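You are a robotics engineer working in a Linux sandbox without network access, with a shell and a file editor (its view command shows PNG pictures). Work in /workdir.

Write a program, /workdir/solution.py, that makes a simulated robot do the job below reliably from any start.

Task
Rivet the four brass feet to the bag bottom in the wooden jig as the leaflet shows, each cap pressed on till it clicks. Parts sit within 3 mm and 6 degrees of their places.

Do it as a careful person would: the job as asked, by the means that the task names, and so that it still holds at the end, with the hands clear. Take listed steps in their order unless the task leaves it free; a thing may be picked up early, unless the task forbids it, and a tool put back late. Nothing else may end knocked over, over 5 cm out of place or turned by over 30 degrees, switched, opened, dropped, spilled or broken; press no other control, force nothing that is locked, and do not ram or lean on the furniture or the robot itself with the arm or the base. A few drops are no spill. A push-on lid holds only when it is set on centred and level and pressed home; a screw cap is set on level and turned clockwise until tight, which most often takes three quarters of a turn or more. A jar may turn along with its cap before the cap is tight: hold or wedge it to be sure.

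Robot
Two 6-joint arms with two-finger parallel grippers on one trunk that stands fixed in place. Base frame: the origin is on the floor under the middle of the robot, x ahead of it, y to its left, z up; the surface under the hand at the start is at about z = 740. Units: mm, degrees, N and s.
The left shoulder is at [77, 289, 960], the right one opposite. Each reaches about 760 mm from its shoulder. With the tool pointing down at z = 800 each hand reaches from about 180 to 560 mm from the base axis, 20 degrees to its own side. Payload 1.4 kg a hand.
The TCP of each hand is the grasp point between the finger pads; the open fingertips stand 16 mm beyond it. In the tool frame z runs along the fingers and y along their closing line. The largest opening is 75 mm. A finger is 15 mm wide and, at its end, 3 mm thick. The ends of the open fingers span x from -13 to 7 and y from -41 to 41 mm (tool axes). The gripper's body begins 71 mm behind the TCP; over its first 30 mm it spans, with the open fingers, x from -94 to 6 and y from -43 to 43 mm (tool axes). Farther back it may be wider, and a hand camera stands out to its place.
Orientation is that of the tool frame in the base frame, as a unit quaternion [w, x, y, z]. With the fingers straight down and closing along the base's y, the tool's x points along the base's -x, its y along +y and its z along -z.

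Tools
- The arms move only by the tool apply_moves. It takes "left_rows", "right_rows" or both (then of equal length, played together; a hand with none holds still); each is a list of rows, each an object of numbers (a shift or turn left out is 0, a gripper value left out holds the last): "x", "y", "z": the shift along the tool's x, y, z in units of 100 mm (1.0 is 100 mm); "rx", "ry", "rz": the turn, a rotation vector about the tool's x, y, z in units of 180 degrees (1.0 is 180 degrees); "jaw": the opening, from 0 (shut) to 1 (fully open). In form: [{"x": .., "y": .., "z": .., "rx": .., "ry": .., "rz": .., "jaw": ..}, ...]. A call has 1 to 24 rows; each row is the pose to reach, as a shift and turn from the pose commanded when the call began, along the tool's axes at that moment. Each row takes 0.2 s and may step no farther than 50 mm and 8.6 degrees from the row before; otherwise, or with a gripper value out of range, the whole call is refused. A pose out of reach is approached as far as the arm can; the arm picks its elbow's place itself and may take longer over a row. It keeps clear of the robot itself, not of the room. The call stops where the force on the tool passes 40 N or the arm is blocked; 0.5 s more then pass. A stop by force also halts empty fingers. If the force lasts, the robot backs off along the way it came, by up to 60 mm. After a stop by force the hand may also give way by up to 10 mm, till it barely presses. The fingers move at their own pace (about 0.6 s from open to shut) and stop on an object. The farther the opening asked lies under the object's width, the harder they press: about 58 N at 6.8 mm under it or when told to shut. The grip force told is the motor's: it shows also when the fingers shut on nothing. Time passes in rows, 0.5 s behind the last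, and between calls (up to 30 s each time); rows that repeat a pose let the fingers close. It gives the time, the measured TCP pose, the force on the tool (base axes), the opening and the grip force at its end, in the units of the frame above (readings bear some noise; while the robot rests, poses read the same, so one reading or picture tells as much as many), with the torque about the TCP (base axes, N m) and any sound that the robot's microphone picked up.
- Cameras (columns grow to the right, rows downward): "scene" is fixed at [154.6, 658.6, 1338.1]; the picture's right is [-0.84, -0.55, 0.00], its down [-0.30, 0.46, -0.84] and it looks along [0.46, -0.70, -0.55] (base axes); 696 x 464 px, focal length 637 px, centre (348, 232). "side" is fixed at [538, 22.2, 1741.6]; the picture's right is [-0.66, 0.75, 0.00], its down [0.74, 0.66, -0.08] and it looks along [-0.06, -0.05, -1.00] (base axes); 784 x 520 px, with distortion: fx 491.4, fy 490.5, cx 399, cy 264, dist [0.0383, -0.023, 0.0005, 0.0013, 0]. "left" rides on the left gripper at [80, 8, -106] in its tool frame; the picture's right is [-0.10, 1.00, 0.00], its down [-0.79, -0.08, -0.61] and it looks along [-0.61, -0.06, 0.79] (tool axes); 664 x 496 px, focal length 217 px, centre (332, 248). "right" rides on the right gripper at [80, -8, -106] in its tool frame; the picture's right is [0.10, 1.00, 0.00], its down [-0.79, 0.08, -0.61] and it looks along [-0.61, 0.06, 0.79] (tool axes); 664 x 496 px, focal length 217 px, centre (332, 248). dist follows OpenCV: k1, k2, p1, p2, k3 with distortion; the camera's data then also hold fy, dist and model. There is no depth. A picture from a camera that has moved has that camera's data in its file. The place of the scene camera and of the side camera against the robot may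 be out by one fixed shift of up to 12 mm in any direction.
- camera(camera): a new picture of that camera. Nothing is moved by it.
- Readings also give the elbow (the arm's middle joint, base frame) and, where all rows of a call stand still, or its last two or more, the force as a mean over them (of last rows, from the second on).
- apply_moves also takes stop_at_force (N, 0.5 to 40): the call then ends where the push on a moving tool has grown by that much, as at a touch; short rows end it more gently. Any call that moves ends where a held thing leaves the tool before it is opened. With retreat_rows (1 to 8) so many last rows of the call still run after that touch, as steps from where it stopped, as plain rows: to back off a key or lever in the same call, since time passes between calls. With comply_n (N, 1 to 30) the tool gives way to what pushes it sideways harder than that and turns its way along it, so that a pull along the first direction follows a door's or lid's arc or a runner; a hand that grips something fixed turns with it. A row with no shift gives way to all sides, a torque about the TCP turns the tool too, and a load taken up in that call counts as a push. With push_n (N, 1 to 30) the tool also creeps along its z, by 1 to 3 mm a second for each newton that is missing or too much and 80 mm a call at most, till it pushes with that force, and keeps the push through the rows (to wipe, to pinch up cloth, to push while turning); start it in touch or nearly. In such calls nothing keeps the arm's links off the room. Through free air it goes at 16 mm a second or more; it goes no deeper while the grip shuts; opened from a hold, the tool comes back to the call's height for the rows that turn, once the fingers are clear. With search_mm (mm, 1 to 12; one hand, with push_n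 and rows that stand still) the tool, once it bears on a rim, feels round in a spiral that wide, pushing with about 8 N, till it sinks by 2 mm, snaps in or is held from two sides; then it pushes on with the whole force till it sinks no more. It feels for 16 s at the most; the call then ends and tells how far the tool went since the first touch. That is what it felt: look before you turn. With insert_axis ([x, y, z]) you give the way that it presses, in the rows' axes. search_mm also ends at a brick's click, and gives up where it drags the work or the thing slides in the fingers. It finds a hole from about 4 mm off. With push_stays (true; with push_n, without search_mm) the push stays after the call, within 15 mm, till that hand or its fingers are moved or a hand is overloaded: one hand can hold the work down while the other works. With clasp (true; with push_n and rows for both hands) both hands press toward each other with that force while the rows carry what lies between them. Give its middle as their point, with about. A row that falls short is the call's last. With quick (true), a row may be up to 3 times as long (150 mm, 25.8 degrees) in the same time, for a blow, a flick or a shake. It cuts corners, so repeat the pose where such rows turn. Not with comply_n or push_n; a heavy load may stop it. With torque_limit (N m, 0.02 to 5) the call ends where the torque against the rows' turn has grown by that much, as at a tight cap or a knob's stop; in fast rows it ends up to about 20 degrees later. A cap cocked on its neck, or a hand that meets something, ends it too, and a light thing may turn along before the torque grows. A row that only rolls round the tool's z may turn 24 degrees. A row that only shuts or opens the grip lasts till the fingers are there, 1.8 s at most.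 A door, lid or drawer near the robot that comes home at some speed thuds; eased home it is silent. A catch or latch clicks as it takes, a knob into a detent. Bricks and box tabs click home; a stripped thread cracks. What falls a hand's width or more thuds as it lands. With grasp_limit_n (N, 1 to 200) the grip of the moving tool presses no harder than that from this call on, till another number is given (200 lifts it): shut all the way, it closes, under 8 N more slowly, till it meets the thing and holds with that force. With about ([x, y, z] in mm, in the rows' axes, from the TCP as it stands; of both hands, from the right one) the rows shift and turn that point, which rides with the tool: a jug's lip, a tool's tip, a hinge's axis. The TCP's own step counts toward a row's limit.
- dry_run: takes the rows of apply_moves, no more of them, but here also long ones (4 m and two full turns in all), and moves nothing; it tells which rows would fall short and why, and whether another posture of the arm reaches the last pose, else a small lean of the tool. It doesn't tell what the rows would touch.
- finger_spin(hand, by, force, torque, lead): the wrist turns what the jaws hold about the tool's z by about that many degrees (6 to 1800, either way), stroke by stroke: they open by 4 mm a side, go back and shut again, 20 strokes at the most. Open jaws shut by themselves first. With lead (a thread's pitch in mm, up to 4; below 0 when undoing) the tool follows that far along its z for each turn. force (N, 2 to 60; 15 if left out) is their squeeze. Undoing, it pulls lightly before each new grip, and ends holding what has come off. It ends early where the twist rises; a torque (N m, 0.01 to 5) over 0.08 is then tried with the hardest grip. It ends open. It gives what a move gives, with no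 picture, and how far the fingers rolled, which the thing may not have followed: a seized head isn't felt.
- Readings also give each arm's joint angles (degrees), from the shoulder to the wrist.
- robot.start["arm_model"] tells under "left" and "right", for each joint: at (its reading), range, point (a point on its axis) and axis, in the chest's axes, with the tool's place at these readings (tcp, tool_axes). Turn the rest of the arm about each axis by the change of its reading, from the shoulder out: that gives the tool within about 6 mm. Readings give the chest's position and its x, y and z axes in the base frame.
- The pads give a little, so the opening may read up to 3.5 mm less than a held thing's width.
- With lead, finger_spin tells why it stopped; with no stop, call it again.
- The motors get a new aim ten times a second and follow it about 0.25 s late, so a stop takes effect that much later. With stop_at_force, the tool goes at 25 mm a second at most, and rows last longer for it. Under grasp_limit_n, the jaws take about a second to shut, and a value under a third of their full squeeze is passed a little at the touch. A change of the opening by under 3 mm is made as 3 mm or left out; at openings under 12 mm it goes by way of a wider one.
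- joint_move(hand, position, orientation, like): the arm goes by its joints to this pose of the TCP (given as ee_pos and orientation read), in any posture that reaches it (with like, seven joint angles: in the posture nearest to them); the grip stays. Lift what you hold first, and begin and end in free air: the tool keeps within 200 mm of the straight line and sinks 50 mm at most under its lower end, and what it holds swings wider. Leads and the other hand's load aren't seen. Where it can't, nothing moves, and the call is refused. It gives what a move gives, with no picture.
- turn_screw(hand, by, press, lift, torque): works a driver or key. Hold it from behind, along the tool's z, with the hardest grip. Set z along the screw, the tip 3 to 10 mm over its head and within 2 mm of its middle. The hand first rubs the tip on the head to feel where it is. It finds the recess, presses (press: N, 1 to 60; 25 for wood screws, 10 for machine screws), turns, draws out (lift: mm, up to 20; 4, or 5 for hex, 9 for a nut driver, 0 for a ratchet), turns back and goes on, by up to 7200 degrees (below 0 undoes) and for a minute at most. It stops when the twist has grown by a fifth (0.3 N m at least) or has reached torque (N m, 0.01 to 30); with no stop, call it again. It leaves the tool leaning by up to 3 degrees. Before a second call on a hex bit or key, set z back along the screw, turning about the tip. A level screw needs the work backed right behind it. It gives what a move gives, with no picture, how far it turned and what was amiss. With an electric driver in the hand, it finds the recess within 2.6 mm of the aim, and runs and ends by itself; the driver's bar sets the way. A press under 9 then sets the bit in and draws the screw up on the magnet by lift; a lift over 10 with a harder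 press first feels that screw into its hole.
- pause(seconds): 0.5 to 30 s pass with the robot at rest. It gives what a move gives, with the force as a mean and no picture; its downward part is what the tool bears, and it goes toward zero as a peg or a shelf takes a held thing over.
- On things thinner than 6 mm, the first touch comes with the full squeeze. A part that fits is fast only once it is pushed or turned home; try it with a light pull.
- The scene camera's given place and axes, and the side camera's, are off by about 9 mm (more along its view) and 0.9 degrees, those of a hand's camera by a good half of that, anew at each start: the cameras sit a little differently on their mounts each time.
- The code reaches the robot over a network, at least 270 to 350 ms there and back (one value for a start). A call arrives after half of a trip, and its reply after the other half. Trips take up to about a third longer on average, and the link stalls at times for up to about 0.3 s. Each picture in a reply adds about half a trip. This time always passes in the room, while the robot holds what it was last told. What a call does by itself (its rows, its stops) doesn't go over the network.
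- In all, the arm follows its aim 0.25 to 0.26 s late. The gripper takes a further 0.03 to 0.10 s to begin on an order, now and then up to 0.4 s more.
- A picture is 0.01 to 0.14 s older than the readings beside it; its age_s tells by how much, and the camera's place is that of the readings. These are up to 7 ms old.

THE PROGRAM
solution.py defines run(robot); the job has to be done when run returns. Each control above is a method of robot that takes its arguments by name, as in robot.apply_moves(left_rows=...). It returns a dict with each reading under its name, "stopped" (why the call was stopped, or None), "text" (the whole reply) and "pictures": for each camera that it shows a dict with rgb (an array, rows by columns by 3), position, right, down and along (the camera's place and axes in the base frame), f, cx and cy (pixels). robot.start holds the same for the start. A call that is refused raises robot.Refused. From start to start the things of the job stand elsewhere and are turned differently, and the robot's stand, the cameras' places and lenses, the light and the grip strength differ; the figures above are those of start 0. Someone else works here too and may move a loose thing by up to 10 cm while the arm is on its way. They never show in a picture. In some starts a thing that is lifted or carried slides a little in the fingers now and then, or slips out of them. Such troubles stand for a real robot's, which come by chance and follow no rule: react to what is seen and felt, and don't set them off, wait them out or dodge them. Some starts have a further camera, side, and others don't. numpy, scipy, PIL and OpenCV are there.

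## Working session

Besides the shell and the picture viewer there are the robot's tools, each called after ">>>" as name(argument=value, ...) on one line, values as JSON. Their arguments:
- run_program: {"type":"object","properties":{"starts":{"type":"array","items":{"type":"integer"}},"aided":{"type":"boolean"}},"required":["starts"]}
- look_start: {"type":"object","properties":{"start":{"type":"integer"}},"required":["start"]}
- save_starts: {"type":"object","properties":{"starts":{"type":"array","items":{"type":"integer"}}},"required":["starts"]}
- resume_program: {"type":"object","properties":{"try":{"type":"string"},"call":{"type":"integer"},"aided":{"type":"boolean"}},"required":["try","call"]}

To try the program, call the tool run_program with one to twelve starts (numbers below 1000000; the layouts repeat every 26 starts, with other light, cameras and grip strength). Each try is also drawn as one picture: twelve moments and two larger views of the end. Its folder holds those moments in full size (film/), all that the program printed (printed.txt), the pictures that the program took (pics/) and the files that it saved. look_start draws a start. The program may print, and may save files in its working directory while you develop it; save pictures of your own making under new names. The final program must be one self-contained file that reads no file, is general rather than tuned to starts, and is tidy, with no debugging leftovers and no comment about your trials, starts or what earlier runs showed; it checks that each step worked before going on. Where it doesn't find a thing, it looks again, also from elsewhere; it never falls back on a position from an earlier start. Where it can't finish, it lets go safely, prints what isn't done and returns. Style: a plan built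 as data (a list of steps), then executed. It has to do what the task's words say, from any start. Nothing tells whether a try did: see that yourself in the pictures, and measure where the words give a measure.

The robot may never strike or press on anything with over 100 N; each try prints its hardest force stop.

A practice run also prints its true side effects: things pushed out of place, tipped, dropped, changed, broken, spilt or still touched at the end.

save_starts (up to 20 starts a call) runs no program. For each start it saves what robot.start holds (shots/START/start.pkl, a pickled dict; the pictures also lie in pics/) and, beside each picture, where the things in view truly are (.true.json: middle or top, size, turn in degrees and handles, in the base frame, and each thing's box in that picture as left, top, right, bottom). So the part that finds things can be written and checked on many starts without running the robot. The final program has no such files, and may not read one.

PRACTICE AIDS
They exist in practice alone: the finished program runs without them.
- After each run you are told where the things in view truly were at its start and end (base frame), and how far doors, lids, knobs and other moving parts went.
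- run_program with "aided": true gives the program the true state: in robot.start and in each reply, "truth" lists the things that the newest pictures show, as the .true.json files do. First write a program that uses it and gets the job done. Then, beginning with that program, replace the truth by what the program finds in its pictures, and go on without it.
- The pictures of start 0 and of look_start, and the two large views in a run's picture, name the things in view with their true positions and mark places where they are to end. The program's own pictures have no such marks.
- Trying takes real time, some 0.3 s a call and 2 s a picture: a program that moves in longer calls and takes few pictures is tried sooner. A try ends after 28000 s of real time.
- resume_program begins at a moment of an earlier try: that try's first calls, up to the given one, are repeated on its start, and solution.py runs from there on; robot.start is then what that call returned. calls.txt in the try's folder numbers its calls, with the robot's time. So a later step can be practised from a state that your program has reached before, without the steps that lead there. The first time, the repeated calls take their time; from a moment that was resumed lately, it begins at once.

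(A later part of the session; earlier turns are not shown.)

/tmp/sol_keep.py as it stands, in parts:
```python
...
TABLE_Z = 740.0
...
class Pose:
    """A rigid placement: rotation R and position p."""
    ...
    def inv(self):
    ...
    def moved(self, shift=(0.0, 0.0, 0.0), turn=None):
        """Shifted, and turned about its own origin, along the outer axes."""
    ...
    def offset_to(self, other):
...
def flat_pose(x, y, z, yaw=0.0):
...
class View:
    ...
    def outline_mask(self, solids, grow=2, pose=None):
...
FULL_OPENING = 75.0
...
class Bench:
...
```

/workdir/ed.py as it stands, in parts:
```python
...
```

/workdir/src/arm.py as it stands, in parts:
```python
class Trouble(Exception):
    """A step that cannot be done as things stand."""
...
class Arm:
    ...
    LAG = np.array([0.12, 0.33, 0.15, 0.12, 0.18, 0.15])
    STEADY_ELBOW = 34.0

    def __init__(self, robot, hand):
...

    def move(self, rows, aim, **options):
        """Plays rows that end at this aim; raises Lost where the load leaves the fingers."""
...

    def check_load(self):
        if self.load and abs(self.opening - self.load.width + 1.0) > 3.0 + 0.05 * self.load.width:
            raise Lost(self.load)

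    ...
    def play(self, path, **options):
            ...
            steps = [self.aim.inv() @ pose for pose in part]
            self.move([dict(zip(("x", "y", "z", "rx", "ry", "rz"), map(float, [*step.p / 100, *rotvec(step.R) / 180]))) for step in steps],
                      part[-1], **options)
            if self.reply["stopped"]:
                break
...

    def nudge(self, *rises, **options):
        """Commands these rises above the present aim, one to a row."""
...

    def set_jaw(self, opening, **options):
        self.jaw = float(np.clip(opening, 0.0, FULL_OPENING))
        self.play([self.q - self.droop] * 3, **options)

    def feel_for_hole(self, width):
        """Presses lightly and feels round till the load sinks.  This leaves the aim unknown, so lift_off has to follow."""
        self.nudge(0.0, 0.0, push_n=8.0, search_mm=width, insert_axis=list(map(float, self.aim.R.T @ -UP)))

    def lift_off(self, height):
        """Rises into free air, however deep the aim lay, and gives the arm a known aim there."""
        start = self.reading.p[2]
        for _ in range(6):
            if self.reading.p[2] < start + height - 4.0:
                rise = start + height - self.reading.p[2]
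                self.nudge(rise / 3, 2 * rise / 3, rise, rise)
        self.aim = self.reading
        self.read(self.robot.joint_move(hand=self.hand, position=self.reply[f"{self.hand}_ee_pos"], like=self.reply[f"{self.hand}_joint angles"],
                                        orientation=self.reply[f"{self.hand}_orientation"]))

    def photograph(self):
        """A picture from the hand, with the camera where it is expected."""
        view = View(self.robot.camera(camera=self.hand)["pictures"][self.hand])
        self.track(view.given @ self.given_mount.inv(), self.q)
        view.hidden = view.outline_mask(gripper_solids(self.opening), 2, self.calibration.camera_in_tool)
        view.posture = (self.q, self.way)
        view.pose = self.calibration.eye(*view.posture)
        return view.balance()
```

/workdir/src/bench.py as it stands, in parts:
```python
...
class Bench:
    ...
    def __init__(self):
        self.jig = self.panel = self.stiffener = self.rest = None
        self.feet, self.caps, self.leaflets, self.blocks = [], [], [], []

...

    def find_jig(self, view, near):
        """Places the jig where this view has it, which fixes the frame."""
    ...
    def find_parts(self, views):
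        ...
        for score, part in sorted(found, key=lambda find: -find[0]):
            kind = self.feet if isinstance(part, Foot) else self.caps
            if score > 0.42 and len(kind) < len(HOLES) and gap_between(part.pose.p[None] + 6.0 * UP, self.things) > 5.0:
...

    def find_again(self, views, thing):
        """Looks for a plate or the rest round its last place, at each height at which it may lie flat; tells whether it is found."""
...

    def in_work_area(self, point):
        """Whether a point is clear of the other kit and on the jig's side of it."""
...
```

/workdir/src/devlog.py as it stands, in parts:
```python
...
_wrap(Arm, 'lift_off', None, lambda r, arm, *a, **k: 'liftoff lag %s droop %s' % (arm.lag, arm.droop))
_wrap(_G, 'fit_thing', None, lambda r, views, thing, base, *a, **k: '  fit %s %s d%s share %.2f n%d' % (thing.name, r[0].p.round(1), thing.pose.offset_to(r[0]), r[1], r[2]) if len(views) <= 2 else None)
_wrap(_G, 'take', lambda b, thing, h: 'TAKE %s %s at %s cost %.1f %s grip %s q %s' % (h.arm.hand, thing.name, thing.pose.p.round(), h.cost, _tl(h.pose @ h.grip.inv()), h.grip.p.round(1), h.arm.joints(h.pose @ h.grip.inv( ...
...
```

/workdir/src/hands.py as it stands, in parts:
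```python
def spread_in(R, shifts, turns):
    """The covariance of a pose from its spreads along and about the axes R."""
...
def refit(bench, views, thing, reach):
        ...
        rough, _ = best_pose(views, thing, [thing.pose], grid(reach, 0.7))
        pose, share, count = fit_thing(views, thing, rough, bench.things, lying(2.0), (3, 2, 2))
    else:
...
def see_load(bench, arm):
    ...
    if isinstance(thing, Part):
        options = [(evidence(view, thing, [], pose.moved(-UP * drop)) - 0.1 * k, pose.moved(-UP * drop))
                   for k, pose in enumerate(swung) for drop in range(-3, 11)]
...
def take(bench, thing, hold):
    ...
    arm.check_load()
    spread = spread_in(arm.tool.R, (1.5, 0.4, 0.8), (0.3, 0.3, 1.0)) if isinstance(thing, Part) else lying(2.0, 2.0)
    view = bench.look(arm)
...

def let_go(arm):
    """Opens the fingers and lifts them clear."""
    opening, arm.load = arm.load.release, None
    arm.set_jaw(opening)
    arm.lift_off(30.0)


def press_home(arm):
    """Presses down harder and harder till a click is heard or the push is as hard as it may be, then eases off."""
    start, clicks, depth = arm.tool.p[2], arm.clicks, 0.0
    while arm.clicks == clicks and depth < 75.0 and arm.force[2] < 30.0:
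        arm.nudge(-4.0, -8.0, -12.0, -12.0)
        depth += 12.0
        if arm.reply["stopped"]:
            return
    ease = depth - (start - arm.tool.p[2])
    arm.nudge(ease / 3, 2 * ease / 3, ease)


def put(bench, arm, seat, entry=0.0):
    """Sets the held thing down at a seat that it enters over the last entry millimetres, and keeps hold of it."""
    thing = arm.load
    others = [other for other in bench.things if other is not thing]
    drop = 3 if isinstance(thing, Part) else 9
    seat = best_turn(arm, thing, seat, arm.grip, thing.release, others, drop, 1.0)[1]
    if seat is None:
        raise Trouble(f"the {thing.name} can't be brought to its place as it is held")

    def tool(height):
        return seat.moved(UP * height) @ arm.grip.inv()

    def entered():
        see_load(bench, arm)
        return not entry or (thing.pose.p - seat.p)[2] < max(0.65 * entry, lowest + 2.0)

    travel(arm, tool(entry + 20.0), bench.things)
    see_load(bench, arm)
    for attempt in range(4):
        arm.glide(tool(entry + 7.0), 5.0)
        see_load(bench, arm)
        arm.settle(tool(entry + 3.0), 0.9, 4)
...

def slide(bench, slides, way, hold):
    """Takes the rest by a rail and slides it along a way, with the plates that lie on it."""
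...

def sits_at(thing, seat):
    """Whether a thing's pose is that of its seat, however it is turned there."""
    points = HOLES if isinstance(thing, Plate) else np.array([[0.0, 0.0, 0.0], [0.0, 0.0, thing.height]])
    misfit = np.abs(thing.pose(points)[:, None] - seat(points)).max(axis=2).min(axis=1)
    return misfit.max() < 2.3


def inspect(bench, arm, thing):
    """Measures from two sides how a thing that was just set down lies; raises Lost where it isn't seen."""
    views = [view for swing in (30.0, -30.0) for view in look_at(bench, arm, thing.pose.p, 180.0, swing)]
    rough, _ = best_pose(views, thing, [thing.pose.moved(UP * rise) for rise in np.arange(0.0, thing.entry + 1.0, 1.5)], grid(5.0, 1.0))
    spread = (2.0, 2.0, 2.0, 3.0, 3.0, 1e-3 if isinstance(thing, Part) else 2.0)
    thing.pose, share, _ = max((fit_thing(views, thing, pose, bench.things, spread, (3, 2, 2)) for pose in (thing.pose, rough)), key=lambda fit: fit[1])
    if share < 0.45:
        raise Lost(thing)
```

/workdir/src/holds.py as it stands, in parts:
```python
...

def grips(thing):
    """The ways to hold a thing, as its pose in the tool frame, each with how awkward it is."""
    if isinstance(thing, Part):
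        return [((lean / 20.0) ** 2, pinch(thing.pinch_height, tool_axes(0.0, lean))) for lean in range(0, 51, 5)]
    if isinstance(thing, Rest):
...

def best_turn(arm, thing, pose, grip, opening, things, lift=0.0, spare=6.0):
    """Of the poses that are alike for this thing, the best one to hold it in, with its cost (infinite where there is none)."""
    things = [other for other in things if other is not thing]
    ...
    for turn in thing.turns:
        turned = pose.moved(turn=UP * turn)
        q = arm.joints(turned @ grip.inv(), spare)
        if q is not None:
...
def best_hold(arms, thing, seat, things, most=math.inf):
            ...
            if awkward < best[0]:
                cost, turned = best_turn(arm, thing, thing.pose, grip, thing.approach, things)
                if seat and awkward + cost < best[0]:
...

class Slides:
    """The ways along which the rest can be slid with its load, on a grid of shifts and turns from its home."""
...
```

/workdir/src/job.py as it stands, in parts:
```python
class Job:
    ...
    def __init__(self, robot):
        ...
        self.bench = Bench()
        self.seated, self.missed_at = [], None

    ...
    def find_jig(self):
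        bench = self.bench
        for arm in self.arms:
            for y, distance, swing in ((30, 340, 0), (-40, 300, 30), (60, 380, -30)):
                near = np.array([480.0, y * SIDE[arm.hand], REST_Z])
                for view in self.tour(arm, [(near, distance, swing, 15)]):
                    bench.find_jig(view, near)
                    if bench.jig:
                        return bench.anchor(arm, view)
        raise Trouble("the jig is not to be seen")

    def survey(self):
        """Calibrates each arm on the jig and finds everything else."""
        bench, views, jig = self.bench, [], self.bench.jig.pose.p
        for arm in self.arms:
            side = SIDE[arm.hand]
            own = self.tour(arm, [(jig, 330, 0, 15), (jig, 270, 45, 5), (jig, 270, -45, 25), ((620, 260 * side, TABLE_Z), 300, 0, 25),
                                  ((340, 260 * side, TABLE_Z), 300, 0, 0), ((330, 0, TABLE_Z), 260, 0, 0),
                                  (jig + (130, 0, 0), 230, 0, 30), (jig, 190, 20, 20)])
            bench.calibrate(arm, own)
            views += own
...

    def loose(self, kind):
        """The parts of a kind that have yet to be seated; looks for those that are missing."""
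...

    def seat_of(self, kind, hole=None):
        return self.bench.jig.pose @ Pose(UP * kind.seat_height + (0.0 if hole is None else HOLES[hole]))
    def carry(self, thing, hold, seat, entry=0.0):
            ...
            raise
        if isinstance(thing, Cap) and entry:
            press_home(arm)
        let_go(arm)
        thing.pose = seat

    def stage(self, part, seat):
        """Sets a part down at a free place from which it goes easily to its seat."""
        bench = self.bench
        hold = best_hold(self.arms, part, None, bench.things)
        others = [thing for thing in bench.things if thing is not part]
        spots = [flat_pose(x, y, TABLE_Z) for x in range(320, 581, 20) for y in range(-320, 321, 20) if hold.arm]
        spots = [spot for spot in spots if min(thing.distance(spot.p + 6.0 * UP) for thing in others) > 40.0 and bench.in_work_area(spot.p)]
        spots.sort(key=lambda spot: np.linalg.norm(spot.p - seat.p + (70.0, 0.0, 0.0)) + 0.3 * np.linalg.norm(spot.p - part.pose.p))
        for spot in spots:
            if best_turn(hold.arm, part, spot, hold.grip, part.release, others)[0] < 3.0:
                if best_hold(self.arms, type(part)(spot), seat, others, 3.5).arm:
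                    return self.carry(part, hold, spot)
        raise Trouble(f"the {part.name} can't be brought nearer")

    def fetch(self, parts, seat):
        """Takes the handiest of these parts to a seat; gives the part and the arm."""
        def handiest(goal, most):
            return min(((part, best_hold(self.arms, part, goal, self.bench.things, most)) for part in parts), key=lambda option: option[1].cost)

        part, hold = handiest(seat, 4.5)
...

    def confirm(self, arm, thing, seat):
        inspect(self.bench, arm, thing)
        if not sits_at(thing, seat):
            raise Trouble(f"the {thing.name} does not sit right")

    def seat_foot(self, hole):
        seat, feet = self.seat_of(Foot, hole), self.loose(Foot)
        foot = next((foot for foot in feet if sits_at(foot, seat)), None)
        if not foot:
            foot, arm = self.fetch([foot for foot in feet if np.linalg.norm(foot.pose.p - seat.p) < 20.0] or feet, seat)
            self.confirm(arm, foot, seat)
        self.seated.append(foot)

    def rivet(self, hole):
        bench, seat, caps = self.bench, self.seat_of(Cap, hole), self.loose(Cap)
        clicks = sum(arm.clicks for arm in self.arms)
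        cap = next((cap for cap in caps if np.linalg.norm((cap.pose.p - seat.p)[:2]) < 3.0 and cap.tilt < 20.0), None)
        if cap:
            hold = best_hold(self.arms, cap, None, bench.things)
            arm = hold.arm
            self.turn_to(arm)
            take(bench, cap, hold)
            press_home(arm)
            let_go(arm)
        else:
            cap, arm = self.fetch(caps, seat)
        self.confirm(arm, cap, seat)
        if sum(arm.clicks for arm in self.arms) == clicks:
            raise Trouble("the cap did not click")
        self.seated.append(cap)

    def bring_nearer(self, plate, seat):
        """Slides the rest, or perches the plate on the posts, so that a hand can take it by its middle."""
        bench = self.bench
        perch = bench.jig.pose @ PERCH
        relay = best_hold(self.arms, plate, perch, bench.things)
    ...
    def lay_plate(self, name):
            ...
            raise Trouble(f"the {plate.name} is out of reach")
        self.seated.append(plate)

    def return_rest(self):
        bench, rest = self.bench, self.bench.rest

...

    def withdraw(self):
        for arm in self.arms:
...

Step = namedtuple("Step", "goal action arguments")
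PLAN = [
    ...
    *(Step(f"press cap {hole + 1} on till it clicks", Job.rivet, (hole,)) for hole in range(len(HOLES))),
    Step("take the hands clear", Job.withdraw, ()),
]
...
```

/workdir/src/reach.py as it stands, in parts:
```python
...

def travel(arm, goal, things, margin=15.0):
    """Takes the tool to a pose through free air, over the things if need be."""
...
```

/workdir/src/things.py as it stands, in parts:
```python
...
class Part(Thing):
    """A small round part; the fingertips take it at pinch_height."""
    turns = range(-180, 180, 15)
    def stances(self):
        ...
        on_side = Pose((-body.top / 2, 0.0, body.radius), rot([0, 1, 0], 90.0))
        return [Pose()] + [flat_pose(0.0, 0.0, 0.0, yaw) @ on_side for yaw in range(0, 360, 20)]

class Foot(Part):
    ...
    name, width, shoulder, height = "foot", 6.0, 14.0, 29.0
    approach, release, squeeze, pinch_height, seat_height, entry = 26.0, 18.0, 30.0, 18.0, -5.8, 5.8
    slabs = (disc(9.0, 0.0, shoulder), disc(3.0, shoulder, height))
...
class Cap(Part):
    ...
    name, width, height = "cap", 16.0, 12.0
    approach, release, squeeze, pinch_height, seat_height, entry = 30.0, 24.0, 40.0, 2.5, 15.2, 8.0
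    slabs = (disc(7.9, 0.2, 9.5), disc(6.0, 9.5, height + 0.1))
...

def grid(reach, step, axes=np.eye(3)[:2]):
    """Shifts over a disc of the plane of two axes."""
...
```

```bash
cd /workdir; python - <<'E'
from ed import *
# ---- arm
sub('arm','''    STEADY_ELBOW = 34.0
''','''    STIFFNESS = np.array([80.0, 80.0, 80.0, 10.0, 10.0, 10.0])
    STEADY_ELBOW = 34.0
''')
between('arm','    def nudge(self','    def photograph(','''    def set_jaw(self, opening, **options):
        self.jaw = float(np.clip(opening, 0.0, FULL_OPENING))
        self.play([self.q - self.droop] * 3, **options)

    def press(self, point, forces):
        """Presses a point of the tool straight down with each force in turn till a click is heard, then eases off.

        The joints are springs, so each is aimed ahead by what it gives under the force."""
        start, clicks = self.q - self.droop, self.clicks
        heights = [Pose(*forward(self.hand, self.q + change))(point)[2] for change in np.vstack([np.zeros(6), 0.01 * np.eye(6)])]
        levers = np.degrees(heights[0] - np.array(heights[1:])) / 10.0
        for force in forces:
            if self.play(self.between(self.aimed_joints, start + np.degrees(force * levers / self.STIFFNESS), 6.0)) or self.clicks > clicks:
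                break
        self.play(self.between(self.aimed_joints, start, 12.0))

    def lower_to_touch(self):
        line = [self.calibration.joints(self.tool.moved(-UP * depth)) for depth in np.arange(5.0, 120.0, 5.0)]
        self.play([q for q in line if q is not None] or [self.q], stop_at_force=5.0)

    def regain_aim(self):
        """After a stop the aim is known only roughly; this sets it anew, in free air."""
        self.aim = self.reading
        self.read(self.robot.joint_move(hand=self.hand, position=self.reply[f"{self.hand}_ee_pos"], like=self.reply[f"{self.hand}_joint angles"],
                                        orientation=self.reply[f"{self.hand}_orientation"]))

''')
between('arm','    def move(self, rows, aim','    def check_load','')
sub('arm','''            self.move([dict(zip(("x", "y", "z", "rx", "ry", "rz"), map(float, [*step.p / 100, *rotvec(step.R) / 180]))) for step in steps],
                      part[-1], **options)
            if''','''            rows = [dict(zip(ROW_KEYS, map(float, [*step.p / 100, *rotvec(step.R) / 180, self.jaw / FULL_OPENING]))) for step in steps]
            self.read(self.robot.apply_moves(**{f"{self.hand}_rows": rows}, **options))
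            self.aim = self.reading if self.reply["stopped"] else part[-1]
            self.check_load()
            if''')
sub('arm','class Trouble(','ROW_KEYS = ("x", "y", "z", "rx", "ry", "rz", "jaw")\n\n\nclass Trouble(')
sub('arm','''    def check_load(self):
''','''    def check_load(self):
        """Raises Lost where the fingers' opening does not suit the load."""
''')
# ---- reach
sub('reach','def travel(','''def rise(arm, height):
    q = raised(arm, arm.tool, arm.tool.p[2] + height)
    if q is not None:
        arm.follow([q], 12.0, True)


def travel(''')
# ---- things
sub('things','''        return [Pose()] + [flat_pose(0.0, 0.0, 0.0, yaw) @ on_side for yaw in range(0, 360, 20)]''','''        return [Pose()] + [flat_pose(0.0, 0.0, 0.0, yaw) @ on_side for yaw in range(0, 360, 30)]

    def tumbles(self):
        """Its pose with its axis pointing every way from the middle of its body."""
        middle = Pose(UP * self.slabs[0].top / 2)
        turns = [rot(UP, yaw) @ rot([0, 1, 0], tilt) for tilt in range(0, 181, 18)
                 for yaw in np.linspace(0.0, 360.0, 1 + int(18 * math.sin(math.radians(tilt))), endpoint=False)]
        return [Pose(self.pose(middle.p), R) @ middle.inv() for R in turns]

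    @property
    def upright(self):
        return self.tilt < 12.0''')
sub('things','approach, release, squeeze, pinch_height, seat_height, entry = 26.0, 18.0, 30.0, 18.0, -5.8, 5.8','approach, release, squeeze, seat_height, entry = 26.0, 21.0, 30.0, -5.8, 5.8\n    pinch_height, waist = 18.0, 22.0')
sub('things','approach, release, squeeze, pinch_height, seat_height, entry = 30.0, 24.0, 40.0, 2.5, 15.2, 8.0','approach, release, squeeze, seat_height, entry = 30.0, 24.0, 40.0, 15.2, 8.0\n    pinch_height, waist = 2.5, 5.5')
sub('things','"""A small round part; the fingertips take it at pinch_height."""','"""A small round part.  Where it stands, the fingertips reach down to pinch_height; where it lies, they take it at its waist."""')
sub('things','def grid(reach','''def cube(reach, step):
    """Shifts through a ball."""
    return np.vstack([grid(math.sqrt(reach ** 2 - z ** 2), step) + UP * z for z in np.arange(-int(reach / step), int(reach / step) + 1) * step])


def grid(reach''')
# ---- holds
sub('holds','''def grips(thing):
    """The ways to hold a thing, as its pose in the tool frame, each with how awkward it is."""
    if isinstance(thing, Part):
''','''def tilt_left(grip):
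    """The tilt at which a part is set down from a grip: so small that it rights itself, or else on its side."""
    lean = math.degrees(math.atan2(grip.R[2, 0], -grip.R[2, 2]))
    left = lean - np.clip(lean, -25.0, 40.0)
    return left if abs(left) < 31.0 else float(np.clip(math.copysign(90.0, lean), lean - 45.0, lean + 35.0))


def grips(thing):
    """The ways to hold a thing, as its pose in the tool frame, each with how awkward it is."""
    if isinstance(thing, Part) and not thing.upright:
        ways = [Pose(PAD_MIDDLE - UP) @ Pose(UP * thing.waist, tool_axes(0.0, lean)).inv() for lean in range(-125, 146, 5)]
        return [((tilt_left(grip) / 15.0) ** 2, grip) for grip in ways]
    if isinstance(thing, Part):
''')
sub('holds','''def best_turn(arm, thing, pose, grip, opening, things, lift=0.0, spare=6.0):
    """Of the poses that are alike for this thing, the best one to hold it in, with its cost (infinite where there is none)."""''','''def best_turn(arm, thing, pose, grip, opening, things, lift=0.0, spare=6.0, axis=UP):
    """Of the thing's turns about an axis, the best pose to hold it in, with its cost (infinite where there is none)."""''')
sub('holds','turned = pose.moved(turn=UP * turn)\n        q =','turned = pose.moved(turn=axis * turn)\n        q =')
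sub('holds','best_turn(arm, thing, thing.pose, grip, thing.approach, things)','best_turn(arm, thing, thing.pose, grip, thing.approach, things, axis=thing.pose.R[:, 2])')
sub('holds','class Slides:','''def best_press(arms, cap, things):
    """The best way to stand the front edge of the shut fingertips on a cap."""
    grips = [((lean / 20.0) ** 2, Pose(TIP_CORNERS[0]) @ Pose((-1.0, 0.0, cap.height), tool_axes(0.0, lean)).inv()) for lean in range(10, 41, 5)]
    options = [(awkward, arm, grip, *best_turn(arm, cap, cap.pose, grip, 0.0, things)) for awkward, grip in grips for arm in arms]
    return min((Hold(awkward + cost, pose and arm, grip, pose) for awkward, arm, grip, cost, pose in options), key=lambda hold: hold.cost)


class Slides:''')
# ---- hands
sub('hands','bench.things, lying(2.0), (3, 2, 2))','bench.things, lying(2.0, 4.0), (3, 2, 2))')
sub('hands','evidence(view, thing, [], pose.moved(-UP * drop))','evidence(view, thing, [bench.jig], pose.moved(-UP * drop))')
between('hands','def let_go(','def slide(','''def let_go(arm):
    """Opens the fingers and lifts them clear."""
    opening, arm.load = arm.load.release, None
    arm.set_jaw(opening)
    rise(arm, 30.0)


def put(bench, arm, seat, entry=0.0):
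    """Sets the held thing down at a seat that it enters over the last entry millimetres, and keeps hold of it."""
    thing = arm.load
    others = [other for other in bench.things if other is not thing]
    drop = 4 if isinstance(thing, Part) else 9

    def plan():
        turned = best_turn(arm, thing, seat, arm.grip, thing.release, others, drop, 1.0)[1]
        if turned is None:
            raise Trouble(f"the {thing.name} can't be brought to its place as it is held")
        return turned

    def tool(height, aside=0.0):
        return seat.moved(UP * height + aside) @ arm.grip.inv()

    seat = plan()
    travel(arm, tool(entry + 20.0), bench.things)
    see_load(bench, arm)
    if arm.joints(tool(entry + 7.0)) is None:
        seat = plan()
        travel(arm, tool(entry + 20.0), bench.things)
    for aside in FEELERS:
        arm.glide(tool(entry + 7.0, aside), 5.0)
        see_load(bench, arm)
        arm.settle(tool(entry + 3.0, aside), 0.9 if entry else 3.0, 4)
        lowest = next((h for h in range(drop) if room(tool(h), thing.release, others) > -1.0), drop)
        arm.glide(tool(lowest - 2.5, aside), 3.0, True)
        see_load(bench, arm)
        if not entry or (thing.pose.p - seat.p)[2] < max(0.65 * entry, lowest + 2.0):
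            return seat
    raise Trouble(f"the {thing.name} does not go into its place")


def press_home(bench, cap, hold):
    """Stands the shut fingertips on a cap and presses till it clicks."""
    arm = hold.arm
    arm.jaw = 0.0

    def tool(height):
        return hold.pose.moved(UP * height) @ hold.grip.inv()

    travel(arm, tool(25.0), bench.things)
    bench.look(arm)
    arm.settle(tool(5.0), 1.3, 4)
    arm.glide(tool(-4.0), 3.0, True)
    arm.press(TIP_CORNERS[0], (14.0, 20.0, 26.0, 32.0))
    rise(arm, 30.0)


''')
sub('hands','def spread_in(','FEELERS = np.vstack([np.zeros((2, 3)), ring(1.6, 5)[0][[0, 2, 4, 1, 3]]])\n\n\ndef spread_in(')
between('hands','def sits_at(',None,'''def sits_at(thing, seat):
    """Whether a thing's pose is that of its seat, however it is turned there."""
    points = HOLES if isinstance(thing, Plate) else np.array([[0.0, 0.0, 0.0], [0.0, 0.0, thing.height]])
    misfit = np.abs(thing.pose(points)[:, None] - seat(points) - 0.8 * UP).max(axis=2).min(axis=1)
    return misfit.max() < 3.0


def inspect(bench, arm, thing):
    """Measures from two sides how a thing that was just set down lies; raises Lost where it isn't seen."""
    views = [view for swing in (30.0, -30.0) for view in look_at(bench, arm, thing.pose.p, 180.0, swing)]
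    rough, _ = best_pose(views, thing, [thing.pose.moved(UP * rise) for rise in np.arange(0.0, thing.entry + 1.0, 1.5)], grid(5.0, 1.0))
    spread = (2.0, 2.0, 2.0, 3.0, 3.0, 1e-3 if isinstance(thing, Part) else 2.0)
    thing.pose, share, _ = max((fit_thing(views, thing, pose, bench.things, spread, (3, 2, 2)) for pose in (thing.pose, rough)), key=lambda fit: fit[1])
    if share < 0.55:
        raise Lost(thing)
''')
sub('hands','''    spread = spread_in(arm.tool.R, (1.5, 0.4, 0.8)''','''    spread = spread_in(arm.tool.R, (1.5, 0.4, 0.8)''')
# ---- bench
between('bench','    def find_again(','    def in_work_area','''    def ground(self, points):
        """These points set down on whatever flat top is highest there."""
        heights = [TABLE_Z * np.ones(len(points))]
        for thing in (self.jig, self.panel, self.stiffener, self.rest):
            top = thing.pose(thing.hull)[:, 2].max()
            heights.append(top * (thing.distance(points * (1.0, 1.0, 0.0) + UP * top) < 1.0))
        return np.column_stack([points[:, :2], np.max(heights, axis=0)])

    def find_stray(self, views, kind, near):
        """The part of a kind that the views show best, however it lies: anywhere on the table, or on anything near a point."""
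        part, known = kind(Pose()), self.feet + self.caps
        for view in views:
            view.hidden = view.hidden | view.outline_mask([other.pose(slab.corners()) for other in known for slab in other.slabs], 1)
        areas = [(spot, 14.0) for spot, _, _ in odd_spots(views, self.things) if self.in_work_area(spot)]
        areas += [] if near is None else [(spot, 30.0) for spot in np.vstack([near, ring(48.0, 6, near)[0]])]
        rough = []
        for spot, reach in areas:
            places, chosen = self.ground(spot + grid(reach, 2.0)), best_views(views, self.ground(spot[None])[0] + 7.0 * UP, [], 4)
            if chosen:
                pose, score = best_pose(chosen, part, part.stances(), places, 1.2)
                rough.append((score * (0.7 + 0.075 * len(chosen)) - self.blanks_near(pose.p), pose, chosen))
        found = []
        for _, part.pose, chosen in sorted(rough, key=lambda find: -find[0])[:4]:
            for poses, shifts in (([part.pose], grid(2.0, 0.7)), (part.tumbles(), cube(5.0, 1.25))):
                spread = lying(2.0, 8.0) if len(poses) == 1 else (2.0, 2.0, 2.0, 8.0, 8.0, 8.0)
                pose, _, count = fit_thing(chosen, part, best_pose(chosen, part, poses, shifts)[0], self.things, spread, (2, 2, 2))
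                score = sum(evidence(view, part, self.things, pose) for view in chosen) / max(count, 100)
                found.append((score - 0.04 * (len(poses) > 1) - self.blanks_near(pose.p), pose))
        score, part.pose = max(found, key=lambda find: find[0], default=(0.0, None))
        return part if score > 0.15 else None

    def blanks_near(self, point):
        """How much it counts against a place that the fingers have come up empty there."""
        return 0.06 * sum(np.linalg.norm(point - blank) < 12.0 for blank in self.blanks)

    def find_again(self, views, thing):
        """Looks for a plate or the rest round its last place, flat at any height or aslant; tells whether it is found."""
        levels = [REST_Z] if thing is self.rest else [REST_Z, TABLE_Z, *(self.jig.pose.p[2] + np.array([thing.seat_height, 16.0, PERCH.p[2]]))]
        fits = [find_flat(views, thing, flat_pose(*thing.pose.p[:2], z, thing.pose.yaw), self.things, 110.0, 36.0) for z in levels]
        pose, share, count = max(fits, key=lambda fit: fit[1] * min(fit[2], 150))
        if share < 0.85 and thing is not self.rest:
            slants = [pose @ Pose(R=from_rotvec((roll, pitch, yaw))) for roll in range(-30, 31, 10) for pitch in range(-12, 13, 4) for yaw in (-3, 0, 3)]
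            slant = fit_thing(views, thing, best_pose(views, thing, slants, cube(12.0, 3.0), 2.0)[0], self.things, np.full(6, 5.0), (6, 4, 3, 2, 2))
            pose, share, count = slant if slant[1] > share + 0.05 else (pose, share, count)
        if share > 0.55:
            thing.pose = pose
        return share > 0.55

''')
sub('bench','self.feet, self.caps, self.leaflets, self.blocks = [], [], [], []','self.feet, self.caps, self.leaflets, self.blocks, self.blanks = [], [], [], [], []')
sub('bench','''    def find_jig(self, view''','''    def parts(self, kind):
        return self.feet if kind is Foot else self.caps

    def find_jig(self, view''')
sub('bench','kind = self.feet if isinstance(part, Foot) else self.caps','kind = self.parts(type(part))')
# ---- job
between('job','    def loose(self','    def seat_of','''    def seek(self, kind):
        """Looks for the parts of a kind that are missing: first where one was last seen, then all over."""
        parts, views = self.bench.parts(kind), []
        for more_views in (lambda: [] if self.missed_at is None else self.look_round(self.missed_at), self.look_all_over):
            views += more_views() if len(parts) < len(HOLES) else []
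            while views and len(parts) < len(HOLES) and (part := self.bench.find_stray(views, kind, self.missed_at)):
                parts.append(part)

    def loose(self, kind):
        """The parts of a kind that have yet to be seated; finds those that are missing and stands up those that lie."""
        parts = self.bench.parts(kind)
        for _ in range(4):
            self.seek(kind)
            fallen = next((part for part in parts if not part.upright), None)
            if not fallen:
                break
            self.stage(fallen, self.seat_of(kind))
            self.forget(fallen)
        loose = [part for part in parts if part.upright and part not in self.seated]
        if not loose:
            raise Trouble(f"a {kind.name} is missing")
        return loose

    def forget(self, part):
        self.bench.parts(type(part)).remove(part)
        self.missed_at = part.pose.p

''')
sub('job','''        if isinstance(thing, Cap) and entry:
            press_home(arm)
''','')
between('job','    def stage(self','    def fetch(','''    def stage(self, part, seat):
        """Sets a part down, as upright as the grip allows, at a free place from which it goes easily to its seat."""
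        bench = self.bench
        hold = best_hold(self.arms, part, None, bench.things)
        if not hold.arm:
            raise Trouble(f"neither hand can take the {part.name}")
        tilted = rot([0, 1, 0], 0.0 if part.upright else tilt_left(hold.grip))
        stance = Pose(-UP * (part.hull @ tilted[2]).min(), tilted)
        others = [thing for thing in bench.things if thing is not part]
        spots = [flat_pose(x, y, TABLE_Z) for x in range(300, 581, 20) for y in range(-320, 321, 20)]
        spots = [spot for spot in spots if min(thing.distance(spot.p + 6.0 * UP) for thing in others) > 40.0 and bench.in_work_area(spot.p)]
        spots.sort(key=lambda spot: np.linalg.norm(spot.p - seat.p + (70.0, 0.0, 0.0)) + 0.3 * np.linalg.norm(spot.p - part.pose.p))
        for spot in spots:
            if best_turn(hold.arm, part, spot @ stance, hold.grip, part.release, others, 2.0)[0] < 3.0:
                if best_hold(self.arms, type(part)(spot), seat if part.upright else None, others, 3.5).arm:
                    return self.carry(part, hold, spot @ stance)
        raise Trouble(f"there is no free place for the {part.name}")

''')
between('job','    def confirm(','    def bring_nearer','''    def confirm(self, arm, thing, seat):
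        inspect(self.bench, arm, thing)
        if not sits_at(thing, seat):
            raise Lost(thing)

    def seat_part(self, kind, hole):
        """Sees to it that a part sits at a hole, and gives the part."""
        seat, parts = self.seat_of(kind, hole), self.loose(kind)
        part = next((part for part in parts if sits_at(part, seat)), None)
        if not part:
            part, arm = self.fetch([part for part in parts if np.linalg.norm(part.pose.p - seat.p) < 24.0] or parts, seat)
            self.confirm(arm, part, seat)
        part.pose = seat
        return part

    def seat_foot(self, hole):
        self.seated.append(self.seat_part(Foot, hole))

    def rivet(self, hole):
        cap = self.seat_part(Cap, hole)
        hold = best_press(self.arms, cap, self.bench.things)
        if not hold.arm:
            raise Trouble("neither hand can press the cap")
        self.turn_to(hold.arm)
        press_home(self.bench, cap, hold)
        if self.clicks() == self.clicks_before:
            self.confirm(hold.arm, cap, cap.pose)
            raise Trouble("the cap did not click")
        self.clicks_before = self.clicks()
        self.seated.append(cap)

    def clicks(self):
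        return sum(arm.clicks for arm in self.arms)

''')
sub('job','self.seated, self.missed_at = [], None','self.seated, self.missed_at, self.clicks_before = [], None, 0')
sub('job','''        self.seated.append(plate)
''','''        self.seated.append(plate)
        plate.pose = min((seat.moved(turn=UP * turn) for turn in plate.turns), key=lambda pose: np.abs(pose.offset_to(plate.pose)).sum())
        self.clicks_before = self.clicks()
''')
sub('job','''    def withdraw(self):''','''    def check_work(self):
        """Looks at the finished bottom from both hands."""
        bench = self.bench
        for arm in self.arms:
            self.turn_to(arm)
            inspect(bench, arm, bench.stiffener)
            if sits_at(bench.stiffener, self.seat_of(Stiffener)):
                return
        raise Trouble("the bottom does not lie flat in the jig")

    def withdraw(self):''')
sub('job','''    Step("take the hands clear"''','''    Step("see that the bottom lies flat in the jig", Job.check_work, ()),
    Step("take the hands clear"''')
between('job','        for arm in self.arms:\n            if arm.load:','Step = namedtuple','''        for arm in self.arms:
            if arm.load and arm.load not in lost:
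                lost.append(arm.load)
                arm.lower_to_touch()
            if arm.load:
                let_go(arm)
            if arm.tool.p[2] < TABLE_Z + 130.0:
                rise(arm, 20.0)
                arm.regain_aim()
        for thing in lost:
            if isinstance(thing, Part):
                self.forget(thing)
                bench.blanks.append(thing.pose.p)
            elif not bench.find_again(self.look_round(thing.pose.p), thing):
                bench.find_again(best_views(self.look_all_over(), thing.pose.p, [], 4), thing)


''')
s=open('src/devlog.py').read()
import re
s=re.sub(r"_wrap\(Arm, 'nudge'.*\n_wrap\(Arm, 'lift_off'.*\n","""_wrap(Arm, 'play', None, lambda r, arm, *a, **k: 'push %s %s' % (_S['last'], arm.tool.p) if arm.force[2] > 7 else None)
_wrap(_G, 'press_home', lambda b, cap, h: 'PRESS %s cost %.1f %s' % (h.arm.hand, h.cost, _tl(h.pose @ h.grip.inv())))
_wrap(Bench, 'find_stray', None, lambda r, *a: 'stray %s' % (r and (r.pose.p.round(1), r.pose.R[:, 2], round(r.tilt)),))
""",s)
s=s.replace("if len(views) <= 2 else None","if len(views) <= 2 and _S['depth'] > 1 else None")
open('src/devlog.py','w').write(s)
E
cat > t43.py <<'E'
from rv import *
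import re,sys,time
def tr(v,b):
    t=v.truth;t=t.get('things',t) if isinstance(t,dict) else t
    return [(x['centre'],x['yaw'],x['tilt']) for x in t if 'foot' in x['name']]
def test(run,ns,near,kind=Foot,drop=None):
    V=runviews(run,set(ns));views=[V[n][0] for n in ns if n in V];b=V[max(V)][1]
    for p in list(b.parts(kind)):
        if drop is not None and np.linalg.norm(p.pose.p[:2]-drop)<15: b.parts(kind).remove(p)
    t0=time.time();r=b.find_stray(views,kind,np.array(near,float))
    print(run,list(V),'->',r and (r.pose(np.array([0,0,r.height/2])).round(1),r.pose.R[:,2].round(2),round(r.tilt)),'%.1fs'%(time.time()-t0));print('   ',tr(views[-1],b))
if __name__=='__main__':
    test('020_start3',range(128,139),(490,140,760),drop=(484,125))
    test('020_start12',range(56,62),(550,-216,750),drop=(548,-216))
    test('020_start12',range(93,104),(550,-216,750),drop=(548,-216))
    test('021_start3',range(99,107),(560,190,740),drop=(610,274))
E
OMP_NUM_THREADS=1 python t43.py
python - <<'E'
from ld import *
for l in (-100,-50,0,30,60,100,145): print(l,tilt_left(Pose(PAD_MIDDLE - UP) @ Pose(UP * 22, tool_axes(0.0, l)).inv()))
E
```

```text
020_start3 [131, 133, 135, 137] -> (array([486.6, 123.2, 742.7]), array([ 0.41, -0.31, -0.86]), 149) 11.1s
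    [([492.0, 106.0, 749.0], -18.0, 90), ([569.0, 175.0, 754.0], 4.0, 0), ([475.0, -94.0, 764.0], -146.0, 0), ([576.0, 114.0, 754.0], 144.0, 0)]
020_start12 [59, 61] -> (array([ 551.3, -215.6,  757.4]), array([ 0.58, -0.  , -0.81]), 144) 4.9s
    [([575.0, -273.0, 754.0], 49.0, 0), ([579.0, 176.0, 754.0], -79.0, 0), ([689.0, 74.0, 754.0], -19.0, 0), ([520.0, -194.0, 766.0], 3.0, 43)]
020_start12 [94, 96, 98, 100, 103] -> (array([ 543.3, -191.9,  765.3]), array([-0.4 ,  0.92, -0.02]), 91) 12.1s
    [([575.0, -273.0, 754.0], 49.0, 0), ([579.0, 176.0, 754.0], -79.0, 0), ([689.0, 74.0, 754.0], -19.0, 0), ([520.0, -170.0, 765.0], 21.0, 90)]
021_start3 [100, 102, 104, 106] -> (array([609.6, 274.1, 754.5]), array([-0.,  0.,  1.]), 0) 9.9s
    [([476.0, 55.0, 764.0], -119.0, 0), ([621.0, 259.0, 754.0], 13.0, 0), ([476.0, -94.0, 764.0], -148.0, 0), ([576.0, 114.0, 754.0], 144.0, 0)]
-100 -90.0
-50 -25.0
0 0.0
30 0.0
60 19.999999999999993
100 90.0
145 100.0
```

```bash
cd /workdir; ls; ls src runs; wc -l src/*.py; cat mk.sh; cat res.sh; cat lg.sh
```

```text
__pycache__
cal1.pkl
cal1.py
cal2.pkl
cal2.py
cal3.py
cal4.pkl
cal4.py
cal5.py
common.py
dev.py
e1.py
e2.py
e3.py
e4.py
e5.py
ed.py
fing.pkl
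fing.py
held.pkl
lay.py
ld.py
lg.sh
meas.py
mk.sh
mo.py
pics
reach.py
replay.py
res.sh
runs
rv.py
shots
solution.py
src
start0
sv.py
t1.py
t10.pkl
t10.py
t10b.pkl
t11.py
t12.py
t13.py
t14.py
t15.py
t16.py
t17.py
t18.py
t19.py
t2.py
t20.py
t21.py
t22.py
t23.py
t24.py
t25.py
t26.py
t27.py
t28.py
t29.py
t3.pkl
t3.py
t30.py
t31.py
t32.py
t33.py
t34.py
t35.py
t36.py
t37.py
t38.py
t39.py
t4.py
t40.py
t41.py
t42.py
t43.py
t5.py
t6.py
t7.py
t8.pkl
t8.py
t9.py
v
runs:
003_start0
004_start0
004_start11
004_start7
005_start3
005_start7
006_start0
006_start9
007_start1
007_start12
007_start13
007_start14
007_start17
007_start2
007_start4
007_start9
008_start13
008_start4
009_start13
010_start13
010_start4
011_start13
011_start4
012_start4
013_start4
014_start12
014_start13
014_start14
014_start2
014_start4
014_start7
015_start14
016_start12
016_start14
017_start12
017_start14
018_start10
018_start2
018_start3
018_start4
019_start10
019_start2
019_start3
020_start12
020_start3
020_start7
021_start3
021_start4

src:
arm.py
bench.py
devlog.py
gripper.py
hands.py
holds.py
job.py
kin.py
probe1.py
probe2.py
probe3.py
probe4.py
reach.py
things.py
vis.py
   256 src/arm.py
   269 src/bench.py
   107 src/devlog.py
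    81 src/gripper.py
   181 src/hands.py
   178 src/holds.py
   295 src/job.py
    89 src/kin.py
    34 src/probe1.py
    31 src/probe2.py
    12 src/probe3.py
    15 src/probe4.py
    86 src/reach.py
   268 src/things.py
   227 src/vis.py
  2129 total
#!/bin/bash
# usage: mk.sh extra modules...
cd /workdir; (for m in kin vis things gripper arm bench reach holds hands ${JOB-job} "$@"; do cat src/$m.py; echo; echo; done) | sed -e :a -e '/^\n*$/{$d;N;ba' -e '}' > solution.py; python -m py_compile solution.py && wc -l solution.py
#!/bin/bash
# usage: res.sh run call [steps] -> solution.py that resumes from that state
cd /workdir; python - "$@" <<'P'
import sys,base64
open('src/resume.py','w').write('RESUME = %r\nFIRST_CALL = %s\nSTEPS = %s\n'%(base64.b64encode(open(f'runs/{sys.argv[1]}/state_{sys.argv[2]}.pkl','rb').read()).decode(),sys.argv[2],(sys.argv[3:]or[0])[0]))
P
./mk.sh devlog resume
#!/bin/bash
# usage: lg.sh run from-pattern [nlines] [width]
grep -v -e '^ *cam ' -e liftoff -e "'position'" -e '^ *look' /workdir/runs/$1/log.txt | sed -n "/$2/,\$p" | cut -c1-${4:-200} | head -${3:-100}
```

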